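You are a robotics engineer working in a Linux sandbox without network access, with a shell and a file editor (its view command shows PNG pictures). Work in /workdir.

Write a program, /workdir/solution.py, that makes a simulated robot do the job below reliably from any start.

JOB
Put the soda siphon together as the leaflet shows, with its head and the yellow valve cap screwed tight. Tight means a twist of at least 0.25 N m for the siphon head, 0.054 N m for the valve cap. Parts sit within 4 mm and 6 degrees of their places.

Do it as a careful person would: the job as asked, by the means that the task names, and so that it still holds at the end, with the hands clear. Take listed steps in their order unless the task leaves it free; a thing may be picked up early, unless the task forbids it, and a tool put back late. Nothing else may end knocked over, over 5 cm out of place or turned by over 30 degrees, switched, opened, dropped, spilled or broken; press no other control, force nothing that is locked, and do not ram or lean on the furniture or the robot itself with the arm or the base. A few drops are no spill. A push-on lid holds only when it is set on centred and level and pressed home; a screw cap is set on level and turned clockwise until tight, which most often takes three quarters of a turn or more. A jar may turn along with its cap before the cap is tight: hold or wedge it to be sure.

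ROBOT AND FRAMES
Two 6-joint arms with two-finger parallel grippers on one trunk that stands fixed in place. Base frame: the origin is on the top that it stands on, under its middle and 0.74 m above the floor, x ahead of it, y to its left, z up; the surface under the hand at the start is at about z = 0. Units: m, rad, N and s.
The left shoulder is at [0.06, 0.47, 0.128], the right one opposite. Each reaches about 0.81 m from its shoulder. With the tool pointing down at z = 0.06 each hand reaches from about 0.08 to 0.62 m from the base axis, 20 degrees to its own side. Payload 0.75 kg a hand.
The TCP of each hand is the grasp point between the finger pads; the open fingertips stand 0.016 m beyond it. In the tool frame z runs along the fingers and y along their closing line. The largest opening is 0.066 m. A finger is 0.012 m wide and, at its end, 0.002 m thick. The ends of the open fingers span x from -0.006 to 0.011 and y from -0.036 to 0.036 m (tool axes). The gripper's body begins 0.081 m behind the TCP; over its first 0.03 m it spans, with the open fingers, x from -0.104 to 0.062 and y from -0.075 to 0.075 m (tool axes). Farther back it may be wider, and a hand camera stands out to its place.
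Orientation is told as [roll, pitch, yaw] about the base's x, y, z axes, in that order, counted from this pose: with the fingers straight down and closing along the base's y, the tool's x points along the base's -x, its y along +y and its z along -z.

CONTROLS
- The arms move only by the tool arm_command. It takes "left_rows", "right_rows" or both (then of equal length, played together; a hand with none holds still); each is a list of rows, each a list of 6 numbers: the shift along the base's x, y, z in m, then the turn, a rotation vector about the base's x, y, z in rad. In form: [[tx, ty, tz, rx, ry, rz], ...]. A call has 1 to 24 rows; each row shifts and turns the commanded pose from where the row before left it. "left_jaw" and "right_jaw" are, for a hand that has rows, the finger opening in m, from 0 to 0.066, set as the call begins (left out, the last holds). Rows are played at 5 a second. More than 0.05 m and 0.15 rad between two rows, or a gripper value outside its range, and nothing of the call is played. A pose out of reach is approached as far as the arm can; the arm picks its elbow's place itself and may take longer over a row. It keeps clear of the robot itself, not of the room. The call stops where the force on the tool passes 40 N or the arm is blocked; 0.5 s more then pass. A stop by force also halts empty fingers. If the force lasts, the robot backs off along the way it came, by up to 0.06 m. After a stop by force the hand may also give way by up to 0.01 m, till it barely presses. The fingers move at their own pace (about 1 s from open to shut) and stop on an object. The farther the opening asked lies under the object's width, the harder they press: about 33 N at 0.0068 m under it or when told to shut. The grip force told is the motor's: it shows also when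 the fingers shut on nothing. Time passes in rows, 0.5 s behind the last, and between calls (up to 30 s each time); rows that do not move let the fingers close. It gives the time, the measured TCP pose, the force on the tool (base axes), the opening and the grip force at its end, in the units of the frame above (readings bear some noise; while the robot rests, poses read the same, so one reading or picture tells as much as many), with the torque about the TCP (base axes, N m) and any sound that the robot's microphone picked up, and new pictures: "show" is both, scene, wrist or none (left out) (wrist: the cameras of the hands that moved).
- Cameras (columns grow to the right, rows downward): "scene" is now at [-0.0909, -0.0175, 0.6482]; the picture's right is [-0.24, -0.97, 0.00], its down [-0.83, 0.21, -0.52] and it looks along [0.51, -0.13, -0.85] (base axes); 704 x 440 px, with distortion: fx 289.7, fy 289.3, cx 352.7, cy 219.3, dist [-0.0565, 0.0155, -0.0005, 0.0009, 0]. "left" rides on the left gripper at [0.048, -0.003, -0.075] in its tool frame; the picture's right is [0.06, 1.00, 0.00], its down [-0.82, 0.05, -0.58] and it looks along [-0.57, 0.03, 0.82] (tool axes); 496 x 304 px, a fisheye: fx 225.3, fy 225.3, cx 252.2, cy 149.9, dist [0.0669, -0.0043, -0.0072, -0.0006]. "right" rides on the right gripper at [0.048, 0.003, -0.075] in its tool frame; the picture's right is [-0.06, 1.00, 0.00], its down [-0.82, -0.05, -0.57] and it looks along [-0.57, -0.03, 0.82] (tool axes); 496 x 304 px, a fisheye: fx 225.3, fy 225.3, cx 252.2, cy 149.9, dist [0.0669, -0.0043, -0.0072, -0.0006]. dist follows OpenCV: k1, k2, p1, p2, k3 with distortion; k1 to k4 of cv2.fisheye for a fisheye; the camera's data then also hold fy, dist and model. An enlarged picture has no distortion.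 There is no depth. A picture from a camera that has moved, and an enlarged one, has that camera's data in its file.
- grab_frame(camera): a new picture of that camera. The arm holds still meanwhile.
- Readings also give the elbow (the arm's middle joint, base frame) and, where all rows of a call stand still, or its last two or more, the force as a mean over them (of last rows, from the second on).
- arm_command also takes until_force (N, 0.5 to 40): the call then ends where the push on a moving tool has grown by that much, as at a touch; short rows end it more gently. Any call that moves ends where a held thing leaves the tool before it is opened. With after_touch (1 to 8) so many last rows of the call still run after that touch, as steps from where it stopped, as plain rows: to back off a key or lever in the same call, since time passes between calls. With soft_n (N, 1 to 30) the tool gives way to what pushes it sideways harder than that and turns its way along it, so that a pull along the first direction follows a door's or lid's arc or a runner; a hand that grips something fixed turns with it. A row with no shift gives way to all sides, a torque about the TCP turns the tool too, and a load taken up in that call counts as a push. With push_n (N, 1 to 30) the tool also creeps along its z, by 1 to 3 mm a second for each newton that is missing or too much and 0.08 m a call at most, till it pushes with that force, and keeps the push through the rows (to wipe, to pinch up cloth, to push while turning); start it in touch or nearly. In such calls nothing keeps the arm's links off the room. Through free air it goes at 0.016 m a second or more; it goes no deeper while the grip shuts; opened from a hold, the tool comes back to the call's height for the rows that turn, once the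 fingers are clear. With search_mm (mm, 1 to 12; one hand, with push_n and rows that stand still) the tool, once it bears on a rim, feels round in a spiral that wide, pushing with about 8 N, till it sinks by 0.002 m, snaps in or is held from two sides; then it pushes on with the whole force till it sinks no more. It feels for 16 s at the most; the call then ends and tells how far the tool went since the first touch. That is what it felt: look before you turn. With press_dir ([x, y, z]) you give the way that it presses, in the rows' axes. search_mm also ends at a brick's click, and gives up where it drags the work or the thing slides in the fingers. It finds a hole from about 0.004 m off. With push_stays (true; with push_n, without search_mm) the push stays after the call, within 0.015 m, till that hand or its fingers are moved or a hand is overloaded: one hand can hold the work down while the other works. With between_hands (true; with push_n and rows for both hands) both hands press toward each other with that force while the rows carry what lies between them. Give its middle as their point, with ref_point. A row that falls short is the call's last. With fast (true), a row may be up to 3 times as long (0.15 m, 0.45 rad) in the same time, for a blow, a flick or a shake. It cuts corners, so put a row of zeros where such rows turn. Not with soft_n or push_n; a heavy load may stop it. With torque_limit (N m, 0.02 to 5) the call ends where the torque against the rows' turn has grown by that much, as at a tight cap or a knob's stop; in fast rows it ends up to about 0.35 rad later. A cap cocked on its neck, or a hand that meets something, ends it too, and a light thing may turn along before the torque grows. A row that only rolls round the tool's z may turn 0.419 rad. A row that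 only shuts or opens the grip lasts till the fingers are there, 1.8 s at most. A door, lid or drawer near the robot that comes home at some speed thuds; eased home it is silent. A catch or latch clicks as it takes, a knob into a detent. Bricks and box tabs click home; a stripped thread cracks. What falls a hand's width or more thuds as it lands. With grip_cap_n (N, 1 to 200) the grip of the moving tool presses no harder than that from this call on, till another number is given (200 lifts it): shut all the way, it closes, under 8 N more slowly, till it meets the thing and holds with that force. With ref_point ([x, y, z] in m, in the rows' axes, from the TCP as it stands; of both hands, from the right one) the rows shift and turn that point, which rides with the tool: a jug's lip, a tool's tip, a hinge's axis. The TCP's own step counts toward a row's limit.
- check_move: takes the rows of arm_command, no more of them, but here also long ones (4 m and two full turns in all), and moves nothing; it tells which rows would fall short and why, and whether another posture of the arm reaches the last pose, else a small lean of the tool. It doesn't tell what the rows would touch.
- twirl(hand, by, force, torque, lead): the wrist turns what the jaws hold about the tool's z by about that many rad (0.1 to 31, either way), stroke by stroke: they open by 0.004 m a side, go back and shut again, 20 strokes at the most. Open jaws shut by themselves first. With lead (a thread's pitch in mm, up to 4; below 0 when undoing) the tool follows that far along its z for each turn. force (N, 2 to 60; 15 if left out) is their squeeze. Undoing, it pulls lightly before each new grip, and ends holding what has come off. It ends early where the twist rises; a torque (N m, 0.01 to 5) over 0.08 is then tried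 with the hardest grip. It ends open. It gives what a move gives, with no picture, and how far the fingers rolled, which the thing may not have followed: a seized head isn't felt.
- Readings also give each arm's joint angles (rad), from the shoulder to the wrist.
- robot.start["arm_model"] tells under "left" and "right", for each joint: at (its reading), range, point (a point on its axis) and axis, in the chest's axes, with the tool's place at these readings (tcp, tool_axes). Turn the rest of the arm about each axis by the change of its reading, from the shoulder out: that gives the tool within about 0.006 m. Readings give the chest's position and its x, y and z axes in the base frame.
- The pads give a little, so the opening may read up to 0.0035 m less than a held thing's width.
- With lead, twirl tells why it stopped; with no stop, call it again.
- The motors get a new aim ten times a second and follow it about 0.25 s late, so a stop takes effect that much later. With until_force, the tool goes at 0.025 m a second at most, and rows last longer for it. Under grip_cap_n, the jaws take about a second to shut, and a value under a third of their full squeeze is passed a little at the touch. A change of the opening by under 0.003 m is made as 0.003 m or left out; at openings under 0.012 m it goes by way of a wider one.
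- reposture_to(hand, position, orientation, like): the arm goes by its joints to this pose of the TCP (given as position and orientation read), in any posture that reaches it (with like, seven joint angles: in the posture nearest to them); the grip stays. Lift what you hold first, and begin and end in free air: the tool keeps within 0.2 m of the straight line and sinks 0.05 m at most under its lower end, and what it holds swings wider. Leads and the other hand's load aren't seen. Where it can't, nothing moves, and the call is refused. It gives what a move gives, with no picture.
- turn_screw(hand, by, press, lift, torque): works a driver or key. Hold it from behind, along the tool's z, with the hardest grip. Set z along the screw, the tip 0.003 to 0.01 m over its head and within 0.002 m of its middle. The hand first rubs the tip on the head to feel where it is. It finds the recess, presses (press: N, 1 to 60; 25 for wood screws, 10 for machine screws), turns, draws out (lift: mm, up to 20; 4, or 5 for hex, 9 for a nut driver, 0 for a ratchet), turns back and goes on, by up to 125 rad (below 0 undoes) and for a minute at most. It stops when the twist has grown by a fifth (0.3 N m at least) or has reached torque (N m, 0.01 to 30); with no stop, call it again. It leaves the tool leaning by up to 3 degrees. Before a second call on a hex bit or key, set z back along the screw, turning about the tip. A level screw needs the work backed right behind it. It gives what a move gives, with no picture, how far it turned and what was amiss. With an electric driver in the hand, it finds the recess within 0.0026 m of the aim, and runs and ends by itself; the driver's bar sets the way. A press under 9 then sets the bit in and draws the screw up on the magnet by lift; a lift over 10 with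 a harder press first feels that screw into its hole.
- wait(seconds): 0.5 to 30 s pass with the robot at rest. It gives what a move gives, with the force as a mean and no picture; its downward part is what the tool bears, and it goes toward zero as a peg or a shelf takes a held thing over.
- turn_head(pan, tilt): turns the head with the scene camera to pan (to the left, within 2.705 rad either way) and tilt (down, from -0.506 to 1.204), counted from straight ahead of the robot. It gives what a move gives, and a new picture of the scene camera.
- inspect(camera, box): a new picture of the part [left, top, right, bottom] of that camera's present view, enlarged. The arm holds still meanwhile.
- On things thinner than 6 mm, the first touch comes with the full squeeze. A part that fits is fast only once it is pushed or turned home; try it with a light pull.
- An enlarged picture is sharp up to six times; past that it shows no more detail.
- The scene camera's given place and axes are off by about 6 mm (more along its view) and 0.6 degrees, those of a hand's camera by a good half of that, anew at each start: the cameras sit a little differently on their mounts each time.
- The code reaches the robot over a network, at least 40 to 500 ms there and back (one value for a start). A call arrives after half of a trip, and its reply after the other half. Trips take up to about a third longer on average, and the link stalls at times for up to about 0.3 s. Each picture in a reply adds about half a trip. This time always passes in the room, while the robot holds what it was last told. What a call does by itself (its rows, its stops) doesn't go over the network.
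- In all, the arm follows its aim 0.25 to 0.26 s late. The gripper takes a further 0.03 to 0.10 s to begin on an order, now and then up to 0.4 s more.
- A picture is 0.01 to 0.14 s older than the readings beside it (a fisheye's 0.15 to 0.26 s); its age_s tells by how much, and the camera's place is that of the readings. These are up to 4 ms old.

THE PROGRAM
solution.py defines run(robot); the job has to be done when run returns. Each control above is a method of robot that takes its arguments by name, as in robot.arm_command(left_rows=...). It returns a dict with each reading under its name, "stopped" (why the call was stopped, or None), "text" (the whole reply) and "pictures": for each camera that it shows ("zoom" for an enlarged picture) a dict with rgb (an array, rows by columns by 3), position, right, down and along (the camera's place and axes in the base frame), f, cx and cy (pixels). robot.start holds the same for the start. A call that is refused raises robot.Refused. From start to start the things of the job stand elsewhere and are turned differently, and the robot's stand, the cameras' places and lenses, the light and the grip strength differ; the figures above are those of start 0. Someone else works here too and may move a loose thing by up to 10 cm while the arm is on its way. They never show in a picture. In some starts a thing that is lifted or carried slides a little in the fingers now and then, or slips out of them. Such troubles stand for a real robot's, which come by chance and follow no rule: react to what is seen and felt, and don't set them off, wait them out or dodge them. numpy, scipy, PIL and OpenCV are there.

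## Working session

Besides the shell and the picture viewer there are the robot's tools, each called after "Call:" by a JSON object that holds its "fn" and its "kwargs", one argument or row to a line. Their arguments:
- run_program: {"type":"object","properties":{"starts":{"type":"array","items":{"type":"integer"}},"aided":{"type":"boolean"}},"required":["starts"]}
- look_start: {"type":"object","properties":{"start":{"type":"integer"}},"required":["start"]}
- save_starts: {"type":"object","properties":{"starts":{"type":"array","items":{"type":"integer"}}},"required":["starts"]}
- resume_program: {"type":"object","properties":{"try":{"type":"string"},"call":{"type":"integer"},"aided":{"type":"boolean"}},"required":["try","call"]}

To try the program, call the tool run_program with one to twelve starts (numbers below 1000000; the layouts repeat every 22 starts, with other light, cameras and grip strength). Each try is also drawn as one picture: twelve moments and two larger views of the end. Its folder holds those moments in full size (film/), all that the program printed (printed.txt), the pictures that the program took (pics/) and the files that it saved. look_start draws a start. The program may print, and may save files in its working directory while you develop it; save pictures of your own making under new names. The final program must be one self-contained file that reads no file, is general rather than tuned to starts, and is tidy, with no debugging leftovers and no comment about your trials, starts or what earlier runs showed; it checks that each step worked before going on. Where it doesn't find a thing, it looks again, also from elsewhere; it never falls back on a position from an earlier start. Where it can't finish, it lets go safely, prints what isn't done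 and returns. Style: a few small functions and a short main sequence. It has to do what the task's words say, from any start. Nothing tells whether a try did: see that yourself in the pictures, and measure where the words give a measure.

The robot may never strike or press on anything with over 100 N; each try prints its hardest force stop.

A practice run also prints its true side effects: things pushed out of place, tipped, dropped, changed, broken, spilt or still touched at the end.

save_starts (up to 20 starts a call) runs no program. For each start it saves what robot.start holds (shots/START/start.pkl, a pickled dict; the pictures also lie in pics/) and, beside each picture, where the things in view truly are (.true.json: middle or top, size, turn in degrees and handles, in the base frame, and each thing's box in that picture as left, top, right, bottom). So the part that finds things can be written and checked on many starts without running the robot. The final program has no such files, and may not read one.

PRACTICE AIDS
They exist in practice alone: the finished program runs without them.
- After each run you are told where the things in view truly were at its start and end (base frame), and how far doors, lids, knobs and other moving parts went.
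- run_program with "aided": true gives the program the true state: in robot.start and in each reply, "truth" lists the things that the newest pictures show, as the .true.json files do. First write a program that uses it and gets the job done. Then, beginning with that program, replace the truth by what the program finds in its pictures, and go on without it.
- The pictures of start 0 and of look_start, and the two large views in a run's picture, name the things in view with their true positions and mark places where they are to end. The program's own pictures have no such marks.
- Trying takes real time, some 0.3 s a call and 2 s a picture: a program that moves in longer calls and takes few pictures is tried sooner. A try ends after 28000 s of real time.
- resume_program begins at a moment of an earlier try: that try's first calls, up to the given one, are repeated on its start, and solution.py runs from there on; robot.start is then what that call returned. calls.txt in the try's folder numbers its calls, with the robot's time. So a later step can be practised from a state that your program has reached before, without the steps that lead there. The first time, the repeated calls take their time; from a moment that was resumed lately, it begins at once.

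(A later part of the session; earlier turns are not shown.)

Call:
{"fn": "run_program", "kwargs": {
  "starts": [13,11,4,118],
  "aided": true
}}

```text
start 13: the program ran to its end; ended at 54 s after 42 calls; force stops 0; side effects: none; picture: runs/018_start13/film.png
truly, at the start (base frame, m): siphon bottle middle [0.204, -0.001, 0.111], turned -122.0 degrees; neck sleeve middle [0.159, 0.25, 0.034], turned -127.0 degrees; sealing ring middle [0.116, 0.195, 0.035], turned -127.0 degrees; riser tube middle [0.074, 0.139, 0.108], turned -127.0 degrees; siphon head middle [0.185, -0.209, 0.036], turned -50.0 degrees; valve cap middle [0.119, -0.331, 0.009], turned -61.0 degrees; leaflet middle [0.394, -0.349, 0.133], turned -80.0 degrees; drying block middle [0.116, 0.195, 0.017], turned -127.0 degrees
truly, at the end (base frame, m): siphon bottle middle [0.204, -0.001, 0.111], turned -122.0 degrees; neck sleeve middle [0.159, 0.25, 0.034], turned -127.0 degrees; sealing ring middle [0.116, 0.195, 0.035], turned -127.0 degrees; riser tube middle [0.074, 0.139, 0.108], turned -127.0 degrees; siphon head middle [0.185, -0.209, 0.036], turned -50.0 degrees; valve cap middle [0.119, -0.331, 0.009], turned -61.0 degrees; leaflet middle [0.394, -0.349, 0.133], turned -80.0 degrees; drying block middle [0.116, 0.195, 0.017], turned -127.0 degrees
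^^^^^^^^^^^^^^^^^^^^^^^^^^^^^^^^^^^^^^^^^^^^^^^^^^^^^^^^^^^^^^^^^^^^^^^^^^^^^^^^^^^^^^^^^^^^^^^^^^^^^^^^^^^^^^^^^^^^^^^
  File "solution.py", line 1129, in draw
    m = view.match(body, blockers, 2); px = view.project(body.pose(m.points))
                                                         ~~~~~~~~~^^^^^^^^^^
  File "solution.py", line 51, in __call__
    return np.asarray(points) @ self.R.T + self.p
           ~~~~~~~~~~~~~~~~~~~^~~~~~~~~~
ValueError: matmul: Input operand 1 has a mismatch in its core dimension 0, with gufunc signature (n?,k),(k,m?)->(n?,m?) (size 3 is different from 0)

start 11: the program ran to its end; ended at 28 s after 26 calls; force stops 0; side effects: none; picture: runs/018_start11/film.png
truly, at the start (base frame, m): siphon bottle middle [0.194, -0.068, 0.111], turned -94.0 degrees; neck sleeve middle [0.075, 0.234, 0.034], turned -88.0 degrees; sealing ring middle [0.077, 0.164, 0.035], turned -88.0 degrees; riser tube middle [0.079, 0.095, 0.108], turned -88.0 degrees; siphon head middle [0.132, -0.255, 0.036], turned -63.0 degrees; valve cap middle [0.015, -0.207, 0.009], turned -67.0 degrees; leaflet middle [0.394, -0.335, 0.133], turned -92.0 degrees
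truly, at the end (base frame, m): siphon bottle middle [0.194, -0.068, 0.111], turned -94.0 degrees; neck sleeve middle [0.075, 0.234, 0.034], turned -88.0 degrees; sealing ring middle [0.077, 0.164, 0.035], turned -88.0 degrees; riser tube middle [0.079, 0.095, 0.108], turned -88.0 degrees; siphon head middle [0.132, -0.255, 0.036], turned -63.0 degrees; valve cap middle [0.015, -0.207, 0.009], turned -67.0 degrees; leaflet middle [0.394, -0.335, 0.133], turned -92.0 degrees; drying block middle [0.077, 0.164, 0.017], turned -88.0 degrees
^^^^^^^^^^^^^^^^^^^^^^^^^^^^^^^^^^^^^^^^^^^^^^^^^^^^^^^^^^^^^^^^^^^^^^^^^^^^^^^^^^^^^^^^^^^^^^^^^^^^^^^^^^^^^^^^^^^^^^^
  File "solution.py", line 1129, in draw
    m = view.match(body, blockers, 2); px = view.project(body.pose(m.points))
                                                         ~~~~~~~~~^^^^^^^^^^
  File "solution.py", line 51, in __call__
    return np.asarray(points) @ self.R.T + self.p
           ~~~~~~~~~~~~~~~~~~~^~~~~~~~~~
ValueError: matmul: Input operand 1 has a mismatch in its core dimension 0, with gufunc signature (n?,k),(k,m?)->(n?,m?) (size 3 is different from 0)

start 4: the program ran to its end; ended at 43 s after 33 calls; force stops 0; side effects: none; picture: runs/018_start4/film.png
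truly, at the start (base frame, m): siphon bottle middle [0.141, -0.037, 0.111], turned -110.0 degrees; neck sleeve middle [0.162, 0.261, 0.034], turned -73.0 degrees; sealing ring middle [0.182, 0.194, 0.035], turned -73.0 degrees; riser tube middle [0.203, 0.127, 0.108], turned -73.0 degrees; siphon head middle [0.123, -0.144, 0.036], turned -84.0 degrees; valve cap middle [0.017, -0.304, 0.009], turned -53.0 degrees; drying block middle [0.182, 0.194, 0.017], turned -73.0 degrees; leaflet middle [0.414, -0.347, 0.133], turned -71.0 degrees
truly, at the end (base frame, m): siphon bottle middle [0.141, -0.037, 0.111], turned -110.0 degrees; neck sleeve middle [0.162, 0.261, 0.034], turned -73.0 degrees; sealing ring middle [0.182, 0.194, 0.035], turned -73.0 degrees; riser tube middle [0.203, 0.127, 0.108], turned -73.0 degrees; siphon head middle [0.123, -0.144, 0.036], turned -84.0 degrees; valve cap middle [0.017, -0.304, 0.009], turned -53.0 degrees; leaflet middle [0.414, -0.347, 0.133], turned -71.0 degrees; drying block middle [0.182, 0.194, 0.017], turned -73.0 degrees

start 118: the program ran to its end; ended at 60 s after 44 calls; force stops 0; side effects: none; picture: runs/018_start118/film.png
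truly, at the start (base frame, m): siphon bottle middle [0.122, -0.07, 0.111], turned -63.0 degrees; neck sleeve middle [0.183, 0.194, 0.034], turned -113.0 degrees; sealing ring middle [0.156, 0.13, 0.035], turned -113.0 degrees; riser tube middle [0.128, 0.066, 0.108], turned -113.0 degrees; siphon head middle [0.031, -0.217, 0.036], turned -61.0 degrees; valve cap middle [-0.013, -0.309, 0.009], turned -82.0 degrees; leaflet middle [0.322, -0.354, 0.133], turned -85.0 degrees
truly, at the end (base frame, m): siphon bottle middle [0.122, -0.07, 0.111], turned -63.0 degrees; neck sleeve middle [0.183, 0.194, 0.034], turned -113.0 degrees; sealing ring middle [0.156, 0.13, 0.035], turned -113.0 degrees; riser tube middle [0.128, 0.066, 0.108], turned -113.0 degrees; siphon head middle [0.031, -0.217, 0.036], turned -61.0 degrees; valve cap middle [-0.013, -0.309, 0.009], turned -82.0 degrees; leaflet middle [0.322, -0.354, 0.133], turned -85.0 degrees; drying block middle [0.156, 0.13, 0.017], turned -113.0 degrees
```

```bash
cd /workdir && cat build.sh && wc -l src/*.py && cat src/a_geom.py src/b_vision.py
```

```text
#!/bin/bash
# build.sh main-part [debug...] -> solution.py
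cd /workdir; cat src/a_geom.py src/b_vision.py src/c_arm.py src/d_cell.py "$@" > solution.py; python3 -m py_compile solution.py && wc -l solution.py
  143 src/a_geom.py
  232 src/b_vision.py
  210 src/c_arm.py
  204 src/d_cell.py
  111 src/debug.py
  292 src/e_job.py
   12 src/t1.py
   18 src/t2.py
 1222 total
"""Puts a soda siphon together: neck sleeve, sealing ring, riser tube, siphon head, valve cap.

The left hand stacks the three loose parts into the bottle and then holds its neck, while the right hand screws on
the head and the cap. Every pose comes from fitting the outline of a part to the edges in enlarged pictures.
"""
from collections import namedtuple
from copy import copy
from itertools import product

import cv2
import numpy as np
from scipy.spatial import ConvexHull
from scipy.spatial.transform import Rotation

X, Y, Z = np.eye(3)
DOWN = np.diag([-1., 1., -1.])
MM = 1e-3
RAY = np.r_[0.6:12:0.7, 12:60:1.5, 60:250:3]*MM


class Setback(Exception):
    """A step did not work out."""


# ---------------------------------------------------------------- geometry

def norm(v):
    return np.linalg.norm(v, axis=-1)


def unit(v):
    return v/np.maximum(norm(v), 1e-12)[..., None]


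def rotation(vector):
    return cv2.Rodrigues(np.array(vector, float))[0]


def arc(a, b):
    """The shortest turn, as a rotation vector, from direction a to direction b."""
    return unit(np.cross(a, b))*np.arctan2(norm(np.cross(a, b)), a @ b)


class Pose:
    """A rigid placement: rotation matrix R and position p."""

    def __init__(self, R=np.eye(3), p=np.zeros(3)):
        self.R, self.p, self.z = np.array(R, float), np.array(p, float), np.array(R, float)[:, 2]

    def __call__(self, points):
        return np.asarray(points) @ self.R.T + self.p

    def __matmul__(self, other):
        return Pose(self.R @ other.R, self(other.p))

    def __sub__(self, other):
        return np.r_[self.p - other.p, Rotation.from_matrix(self.R @ other.R.T).as_rotvec()]

    def inv(self):
        return Pose(self.R.T, -self.p @ self.R)

    def moved(self, shift=0., turn=(0, 0, 0)):
        return Pose(rotation(turn) @ self.R, self.p + shift)


def tool_axes(azimuth, tilt):
    """The tool pointing down, raised by tilt toward that azimuth."""
    return rotation(azimuth*Z) @ rotation(-tilt*Y) @ DOWN


class Shape:
    """A turned outline of (radius, height, marks), with straight edges and solids that stand out from it, in mm.

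    Mark c: a circle shows at that corner. Mark o: it shows only where the surface turns away from the eye.
    Mark s: the stretch that follows shows in silhouette."""

    def __init__(self, outline=(), lines=(), solids=()):
        self.solids = [Hull(points) for points in solids]
        self.corners = np.array([corner[:2] for corner in outline]).reshape(-1, 2)*MM
        self.marks = [corner[2:] and corner[2] for corner in outline]
        self.lines, (self.radius, self.height) = np.reshape(lines, (-1, 2, 3))*MM, self.corners.max(0, initial=0)
        self.section = np.zeros((2500, 250), np.uint8)
        if outline:
            cv2.fillPoly(self.section, [np.int32((self.corners + [0, 0.25])*5e3*16)], 1, shift=4)
            self.section = cv2.erode(self.section, np.ones((3, 3)))

    def hides(self, points, eye):
        """Which of the points lie behind the shape, seen from eye."""
        ways, far = unit(eye - points), norm(eye - points)
        hidden = np.any([far < 0, *(solid.hides(points, eye) for solid in self.solids)], axis=0)
        nearest = -(points*ways)[:, :2].sum(1)/np.maximum(norm(ways[:, :2])**2, 1e-9)
        near = np.flatnonzero(norm((points + ways*np.clip(nearest, 0, far)[:, None])[:, :2]) < self.radius)
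        x, y, z = (points[near, None] + ways[near, None]*np.minimum(RAY, far[near, None])[..., None]).T
        cells = np.int32(np.clip([(z + 0.25)*5e3 + .5, np.hypot(x, y)*5e3 + .5], 0, [[[2499]], [[249]]]))
        hidden[near] |= self.section[cells[0], cells[1]].any(0)
        return hidden

    def contour(self, eye, gap):
        """Points, about gap apart, and tangents of the edges that show from eye."""
        bearing, far = np.arctan2(eye[1], eye[0]), np.hypot(eye[0], eye[1])
        lines, points, tangents = list(self.lines), [], []
        for (r0, z0), (r, z), (r2, z2), marks in zip(self.corners, self.corners[1:], self.corners[2:], self.marks[1:]):
            if 'c' in marks or 'o' in marks:
                a = np.linspace(0, 2*np.pi, int(np.clip(2*np.pi*r/gap, 12, 200)), endpoint=False) + bearing
                out, up = far*np.cos(a - bearing) - r, eye[2] - z
                a = a[((z - z0)*out - (r - r0)*up > 0) != ((z2 - z)*out - (r2 - r)*up > 0)] if 'o' in marks else a
                points.append(np.c_[r*np.cos(a), r*np.sin(a), z + 0*a])
                tangents.append(np.c_[-np.sin(a), np.cos(a), 0*a])
            if 's' in marks and abs(cosine := (r - (r2 - r)*(z - eye[2])/(z2 - z))/far) < 0.98:
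                for a in bearing + np.arccos(cosine)*np.array([-1, 1]):
                    lines.append(np.array([[r*np.cos(a), r*np.sin(a), z], [r2*np.cos(a), r2*np.sin(a), z2]]))
        for start, end in lines:
            n = int(np.clip(norm(np.cross(unit(eye - start), end - start))/gap, 1, 120))
            points.append(start + np.outer((np.arange(n) + .5)/n, end - start))
            tangents.append(np.tile(unit(end - start), (n, 1)))
        return np.vstack(points), np.vstack(tangents)


class Hull:
    """The convex solid around points given in mm; it only hides things."""

    def __init__(self, points):
        self.faces = ConvexHull(np.array(points)*MM).equations

    def hides(self, points, eye):
        start, end = (np.atleast_2d(p) @ self.faces[:, :3].T + self.faces[:, 3] for p in (points, eye))
        crossing = start/(start - end + 1e-15)
        enters, leaves = np.where(start > end, crossing, 0).max(1), np.where(start > end, 1, crossing).min(1)
        return np.maximum(enters, 0) < np.minimum(leaves, 1)


class Body:
    """A shape at a pose. What lies under the height `sunk` of its frame is out of sight; `squash` deforms it."""

    def __init__(self, shape, pose, sunk=-1.):
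        self.shape, self.pose, self.sunk, self.squash = shape, pose, sunk, np.eye(3)

    def at(self, pose):
        twin = copy(self)
        twin.pose = pose
        return twin


# ---------------------------------------------------------------- fitting outlines to pictures

Match = namedtuple('Match', 'view body points pixels normals weights score', defaults=[0.])
NO_MATCH = Match(None, None, (), (), (), ())
SURE = 0.5
TABLE = np.arange(-0.07, 0.45, 0.003), np.arange(-0.55, 0.45, 0.003)


class View:
    """An enlarged picture, taken by the camera `eye`."""

    def __init__(self, picture, eye):
        self.eye, self.rgb, self.f = eye, picture['rgb'], picture['f']
        self.middle = np.array([picture['cx'], picture['cy']])
        smooth = cv2.GaussianBlur(np.float32(self.rgb), (0, 0), 1.0)
        self.slopes = cv2.Sobel(smooth, -1, 1, 0)/8, cv2.Sobel(smooth, -1, 0, 1)/8
        self.noise = max(0.12, 0.8*np.median(norm(self.slopes[0])))
        self.maps = {shrink: [self.edge_map(angle, shrink) for angle in np.arange(12)*np.pi/12] for shrink in (2, 4)}

    def distinct(self, gx, gy, nx, ny):
        """The slope across a line with the normal (nx, ny), and how clearly (0 to 1) it makes an edge."""
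        across = norm(gx*nx + gy*ny)
        excess = np.maximum(across - 2*norm(gy*nx - gx*ny) - self.noise, 0)
        return across, excess/(excess + 3*self.noise)

    def edge_map(self, angle, shrink):
        """How much each pixel of the shrunk picture stands out as an edge with its normal at that angle."""
        half = [cv2.resize(slope, None, fx=.5, fy=.5, interpolation=cv2.INTER_AREA) for slope in self.slopes]
        clear = self.distinct(*half, np.float32(np.cos(angle)), np.float32(np.sin(angle)))[1]
        clear = cv2.resize(clear, None, fx=2/shrink, fy=2/shrink, interpolation=cv2.INTER_AREA)
        clear = cv2.GaussianBlur(cv2.dilate(clear, np.ones((3, 3)))/2 + clear/2, (0, 0), 0.8)
        return clear - 0.6*cv2.blur(clear, (13, 13))

    def project(self, points):
        local = self.eye.pose.inv()(points)
        return local[..., :2]/np.maximum(local[..., 2:], MM)*self.f + self.middle

    def scale(self, body):
        """The size of a pixel where the body's axis passes the middle of the picture."""
        ray = self.eye.pose.R @ unit(np.r_[np.array(self.rgb.shape[1::-1])/2 - self.middle, self.f])
        axis = body.pose(np.outer(np.linspace(0, body.shape.height, 9), Z)) - self.eye.pose.p
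        return max(axis[np.argmax(unit(axis) @ ray)] @ self.eye.pose.z, 0.03)/self.f

    def outline(self, body, blockers, margin=4, gap=5):
        """The visible contour points of a body: in its own frame, in pixels, and their normals in the picture."""
        eye = self.eye.pose.p
        points, tangents = body.shape.contour(body.pose.inv()(eye), 0.7*gap*self.scale(body))
        pixels = self.project(body.pose(points @ body.squash))
        normals = unit(self.project(body.pose((points + 1e-5*tangents) @ body.squash)) - pixels)[:, ::-1]*[1, -1]
        inside = np.all((pixels > margin) & (pixels < np.array(self.rgb.shape[1::-1]) - 1 - margin), axis=1)
        shown = np.flatnonzero(inside & (points[:, 2] >= body.sunk))
        for blocker in (body, *blockers):
            shown = shown[~blocker.shape.hides((blocker.pose.inv() @ body.pose)(points[shown]), blocker.pose.inv()(eye))]
        shown = shown[np.unique(pixels[shown]//gap @ [1, 1000], return_index=True)[1]]
        return points[shown] @ body.squash, pixels[shown], normals[shown]

    def rates(self, points, normals, pivot):
        """How fast the pixels of points move along their normals as the points shift, and turn about the pivot."""
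        local = self.eye.pose.inv()(points)
        rate = np.c_[normals, -(normals*local[:, :2]).sum(1)/local[:, 2]]*self.f/local[:, 2:] @ self.eye.pose.R.T
        return np.c_[rate, np.cross(points - pivot, rate)]

    def match(self, body, blockers, reach):
        """Pairs each visible contour point with the likeliest edge within reach (pixels) along its normal."""
        points, pixels, normals = self.outline(body, blockers)
        if not len(points):
            return NO_MATCH
        offsets, rows = np.arange(-reach - .5, reach + .6, .5), np.arange(len(points))
        sideways = np.arange(-3, 3.1, 1.5)[:, None]*(normals[:, ::-1]*[-1, 1])[:, None, None]
        at = np.float32(pixels[:, None, None] + offsets[:, None, None]*normals[:, None, None] + sideways)
        slopes = [cv2.remap(slope, at.reshape(len(at), -1, 2), None, cv2.INTER_LINEAR).reshape(len(at), -1, 5, 3).mean(2)
                  for slope in self.slopes]
        across, clear = self.distinct(*slopes, normals[:, :1, None], normals[:, 1:, None])
        a, b, c = across[:, :-2], across[:, 1:-1], across[:, 2:]
        clear = clear[:, 1:-1]*((b >= a) & (b > c))
        best = np.argmax(clear*np.exp(-(offsets[1:-1]/reach)**2), axis=1)
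        fine = np.clip((a - c)[rows, best]/np.minimum(2*(a - 2*b + c)[rows, best], -1e-6), -1, 1)
        found = pixels + (offsets[1:-1][best] + fine/2)[:, None]*normals
        return Match(self, body, points, found, normals, clear[rows, best])


def misfit(match):
    return ((match.pixels - match.view.project(match.body.pose(match.points)))*match.normals).sum(1)


def spread(shift, turn):
    return np.diag(np.r_[np.ones(3)*shift, np.ones(3)*turn]**2)


def adjust(matches, priors, slack=np.inf, rounds=3):
    """Moves the bodies and cameras in priors, {body: (expected pose, covariance)}, till the matches agree."""
    slots = {body: slice(6*i, 6*i + 6) for i, body in enumerate(priors)}
    for _ in range(rounds):
        normal, pull = np.zeros((6*len(slots), 6*len(slots))), np.zeros(6*len(slots))
        for body, (pose, covariance) in priors.items():
            weight = np.linalg.inv(covariance)
            normal[slots[body], slots[body]], pull[slots[body]] = weight, weight @ (pose - body.pose)
        for match in matches:
            world, error, jacobian = match.body.pose(match.points), misfit(match), np.zeros((len(match.points), len(pull)))
            for body, sign in ((match.body, 1), (match.view.eye, -1)):
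                if body in slots:
                    jacobian[:, slots[body]] = sign*match.view.rates(world, match.normals, body.pose.p)
            weights = match.weights/(1 + (error/slack)**2)**2/6
            normal, pull = normal + jacobian.T*weights @ jacobian, pull + jacobian.T*weights @ error
        step = np.linalg.solve(normal, pull)
        for body, slot in slots.items():
            body.pose = body.pose.moved(step[slot][:3], step[slot][3:])


def merge(matches, match, priors):
    """Adds a match and adjusts the poses to it, unless it is at odds with the matches so far."""
    poses, joint = {body: body.pose for body in priors}, [*matches, match]
    adjust(joint, priors)
    if all(np.average(misfit(m)**2, weights=m.weights) < 1 + (0.3*MM/m.view.scale(m.body))**2 for m in joint):
        return joint
    for body, pose in poses.items():
        body.pose = pose
    return matches


def fit(view, body, blockers, expected, doubt, lean):
    """Draws the body onto the nearest edges and scores that match.

    The score is the share of the contour that lies on an edge, averaged with the share for the way it is least held.
    Marks are lost for a short contour, the more so in a wide search, and for lying far from the expected pose."""
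    grain = max(1, 0.22*MM/view.scale(body))
    for reach in np.round(grain*np.array([6, 4, 3, 2, 2])):
        if (match := view.match(body, blockers, reach)) is NO_MATCH:
            return match
        adjust([match], {body: (expected, spread(doubt, lean))}, 0.35*reach, 2)
    hits = (np.abs(misfit(match)) < 1.2*grain) & (match.weights > 0.2)
    rates = view.rates(body.pose(match.points), match.normals, body.pose.p)
    floor = np.linalg.inv(spread(MM, 0.02))*20
    least = np.linalg.eigvals(np.linalg.solve(rates.T @ rates + floor, rates.T*hits @ rates + floor)).real.min()
    away = norm((body.pose(match.points) - expected(match.points)).mean(0))/doubt
    score = (least + hits.mean())/2*min(hits.sum()/(30 + 1500*doubt), 1) - 0.08*away**2
    return match._replace(weights=match.weights*hits, score=score)


def slide(view, pixels, normals, reach, shrink):
    """The shift, of up to reach pixels, at which contour points meet the most edges, and a score for it."""
    k = int(min(reach, 400)/shrink) + 1
    score = np.zeros((2*k + 1, 2*k + 1), np.float32)
    directions = np.int32(np.round(np.arctan2(normals[:, 1], normals[:, 0])*12/np.pi)) % 12
    for (u, v), direction in zip((np.int32((pixels + 0.5)//shrink) - k).tolist(), directions):
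        patch = view.maps[shrink][direction][max(v, 0):max(v + 2*k + 1, 0), max(u, 0):max(u + 2*k + 1, 0)]
        score[max(-v, 0):, max(-u, 0):][:patch.shape[0], :patch.shape[1]] += patch
    v, u = np.unravel_index(score.argmax(), score.shape)
    return np.array([u - k, v - k])*shrink, score.max()/max(len(pixels), 20)


def scatter(view, body, blockers, doubt, lean, count, shrink):
    """Tries that many depths and leans of a body, each slid across the view; gives scores and poses, best first."""
    reach = doubt/view.scale(body)
    points, _, normals = view.outline(body, blockers, margin=-reach/3, gap=12)
    if len(points) < 8:
        return []
    middle, trials = body.pose(points.mean(0)), []
    for sample in (0.5 + np.outer(np.arange(count), [0.8567, 0.7339, 0.6287, 0.5386])) % 1*2 - 1:
        place = middle + doubt*sample[0]*unit(middle - view.eye.pose.p)
        pose = Pose(rotation(body.pose.R @ sample[1:]*lean), place) @ body.pose.moved(-middle)
        shift, score = slide(view, view.project(pose(points)), normals, reach, shrink)
        start, end = (unit(np.r_[view.project(place) + s - view.middle, view.f]) @ view.eye.pose.R.T for s in (0, shift))
        trials.append((score, pose.moved((end - start)*norm(place - view.eye.pose.p))))
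    return sorted(trials, key=lambda trial: -trial[0])


def better(*matches):
    return max(matches, key=lambda match: match.score)


def polish(view, body, blockers, pose, doubt, lean):
    """Fits the body from the best of some poses close around that one, and again for as long as that gains."""
    best, gain = NO_MATCH, 1.
    while gain > 0.03 and best.score < 0.8 and (near := scatter(view, body.at(pose), blockers, doubt/5 + MM, lean/2.5, 40, 2)):
        match = fit(view, body.at(near[0][1]), blockers, body.pose, doubt, lean)
        best, gain, pose = better(best, match), match.score - best.score, match.body and match.body.pose
    return best


def search(view, body, blockers, doubt, lean):
    """The best match for the body up to doubt (m) and lean (rad) from where it is expected."""
    best, tried, apart = NO_MATCH, [], np.repeat([0.3*doubt, 0.6*lean], 3)
    for _, pose in scatter(view, body, blockers, doubt, lean, int(8000*doubt) + 10, 4 if doubt > 6*MM else 2)[:30]:
        if len(tried) < 6 and best.score < 0.75 and all(norm((pose - other)/apart) > 1 for other in tried):
            tried.append(pose)
            best = better(best, polish(view, body, blockers, pose, doubt, lean))
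    return best


class Camera:
    """One of the robot's cameras, at its best known pose."""

    def __init__(self, robot, name, picture):
        self.robot, self.name, self.lens = robot, name, picture
        axes = np.transpose([picture['right'], picture['down'], picture['along']])
        self.pose = Pose(Rotation.from_matrix(axes).as_matrix(), picture['position'])

    def pixels(self, points):
        local, lens = self.pose.inv()(points), self.lens
        angle = np.arctan2(norm(local[:, :2]), local[:, 2])
        radius = angle if lens['model'] == 'fisheye' else np.tan(np.minimum(angle, 1.2))
        radius = radius*(1 + lens['dist'][0]*radius**2 + lens['dist'][1]*radius**4)
        return unit(local[:, :2])*radius[:, None]*lens['f'] + [lens['cx'], lens['cy']]

    def zoom(self, points, radius):
        """An enlarged view of the balls of that radius around those of the points that are in sight, or None."""
        size, pixels = np.array(self.lens['rgb'].shape[1::-1]), self.pixels(points)
        reach = radius*self.lens['f']/norm(points - self.pose.p)[:, None]
        shown = np.all((pixels > -reach/3) & (pixels < size + reach/3), axis=1)
        if not shown.any():
            return None
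        box = np.clip([(pixels - reach)[shown].min(0), (pixels + reach)[shown].max(0)], 0, size)
        return View(self.robot.inspect(camera=self.name, box=np.int32(box).ravel().tolist())['pictures']['zoom'], self)

    def patches(self, tint, height, radius, screens):
        """Places at that height where a patch of that size has most of the tint, best first.

        The tint weighs the logarithms of red, green and blue. Places behind the screens (balls) are left out."""
        rgb = self.robot.grab_frame(camera=self.name)['pictures'][self.name]['rgb']
        places, cells = np.stack(np.meshgrid(*TABLE, [height]), axis=-1)[:, :, 0], radius/0.003
        pixels = np.float32(self.pixels(places.reshape(-1, 3))).reshape(len(places), -1, 2)
        plan = cv2.remap(np.log(rgb + 12.) @ tint, pixels, None, cv2.INTER_LINEAR, None, cv2.BORDER_REPLICATE)
        plan = cv2.morphologyEx(plan, cv2.MORPH_TOPHAT, np.ones((int(2.6*cells),)*2))
        rise = cv2.GaussianBlur(plan, (0, 0), 0.7*cells) - cv2.GaussianBlur(plan, (0, 0), 2*cells)
        rise *= np.where((places[..., 0] > 0.25 - height/2) & (places[..., 1] < -0.04), 0.5, 1)  # the leaflet's pictures
        peaks = (rise == cv2.dilate(rise, np.ones((11, 11)))) & (rise > 0.005)
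        places = places[peaks][np.argsort(-rise[peaks])]
        off_ray = norm(np.cross(unit(places - self.pose.p)[:, None], screens[:, :3] - self.pose.p))
        return places[np.all(off_ray > screens[:, 3], axis=1)]
```

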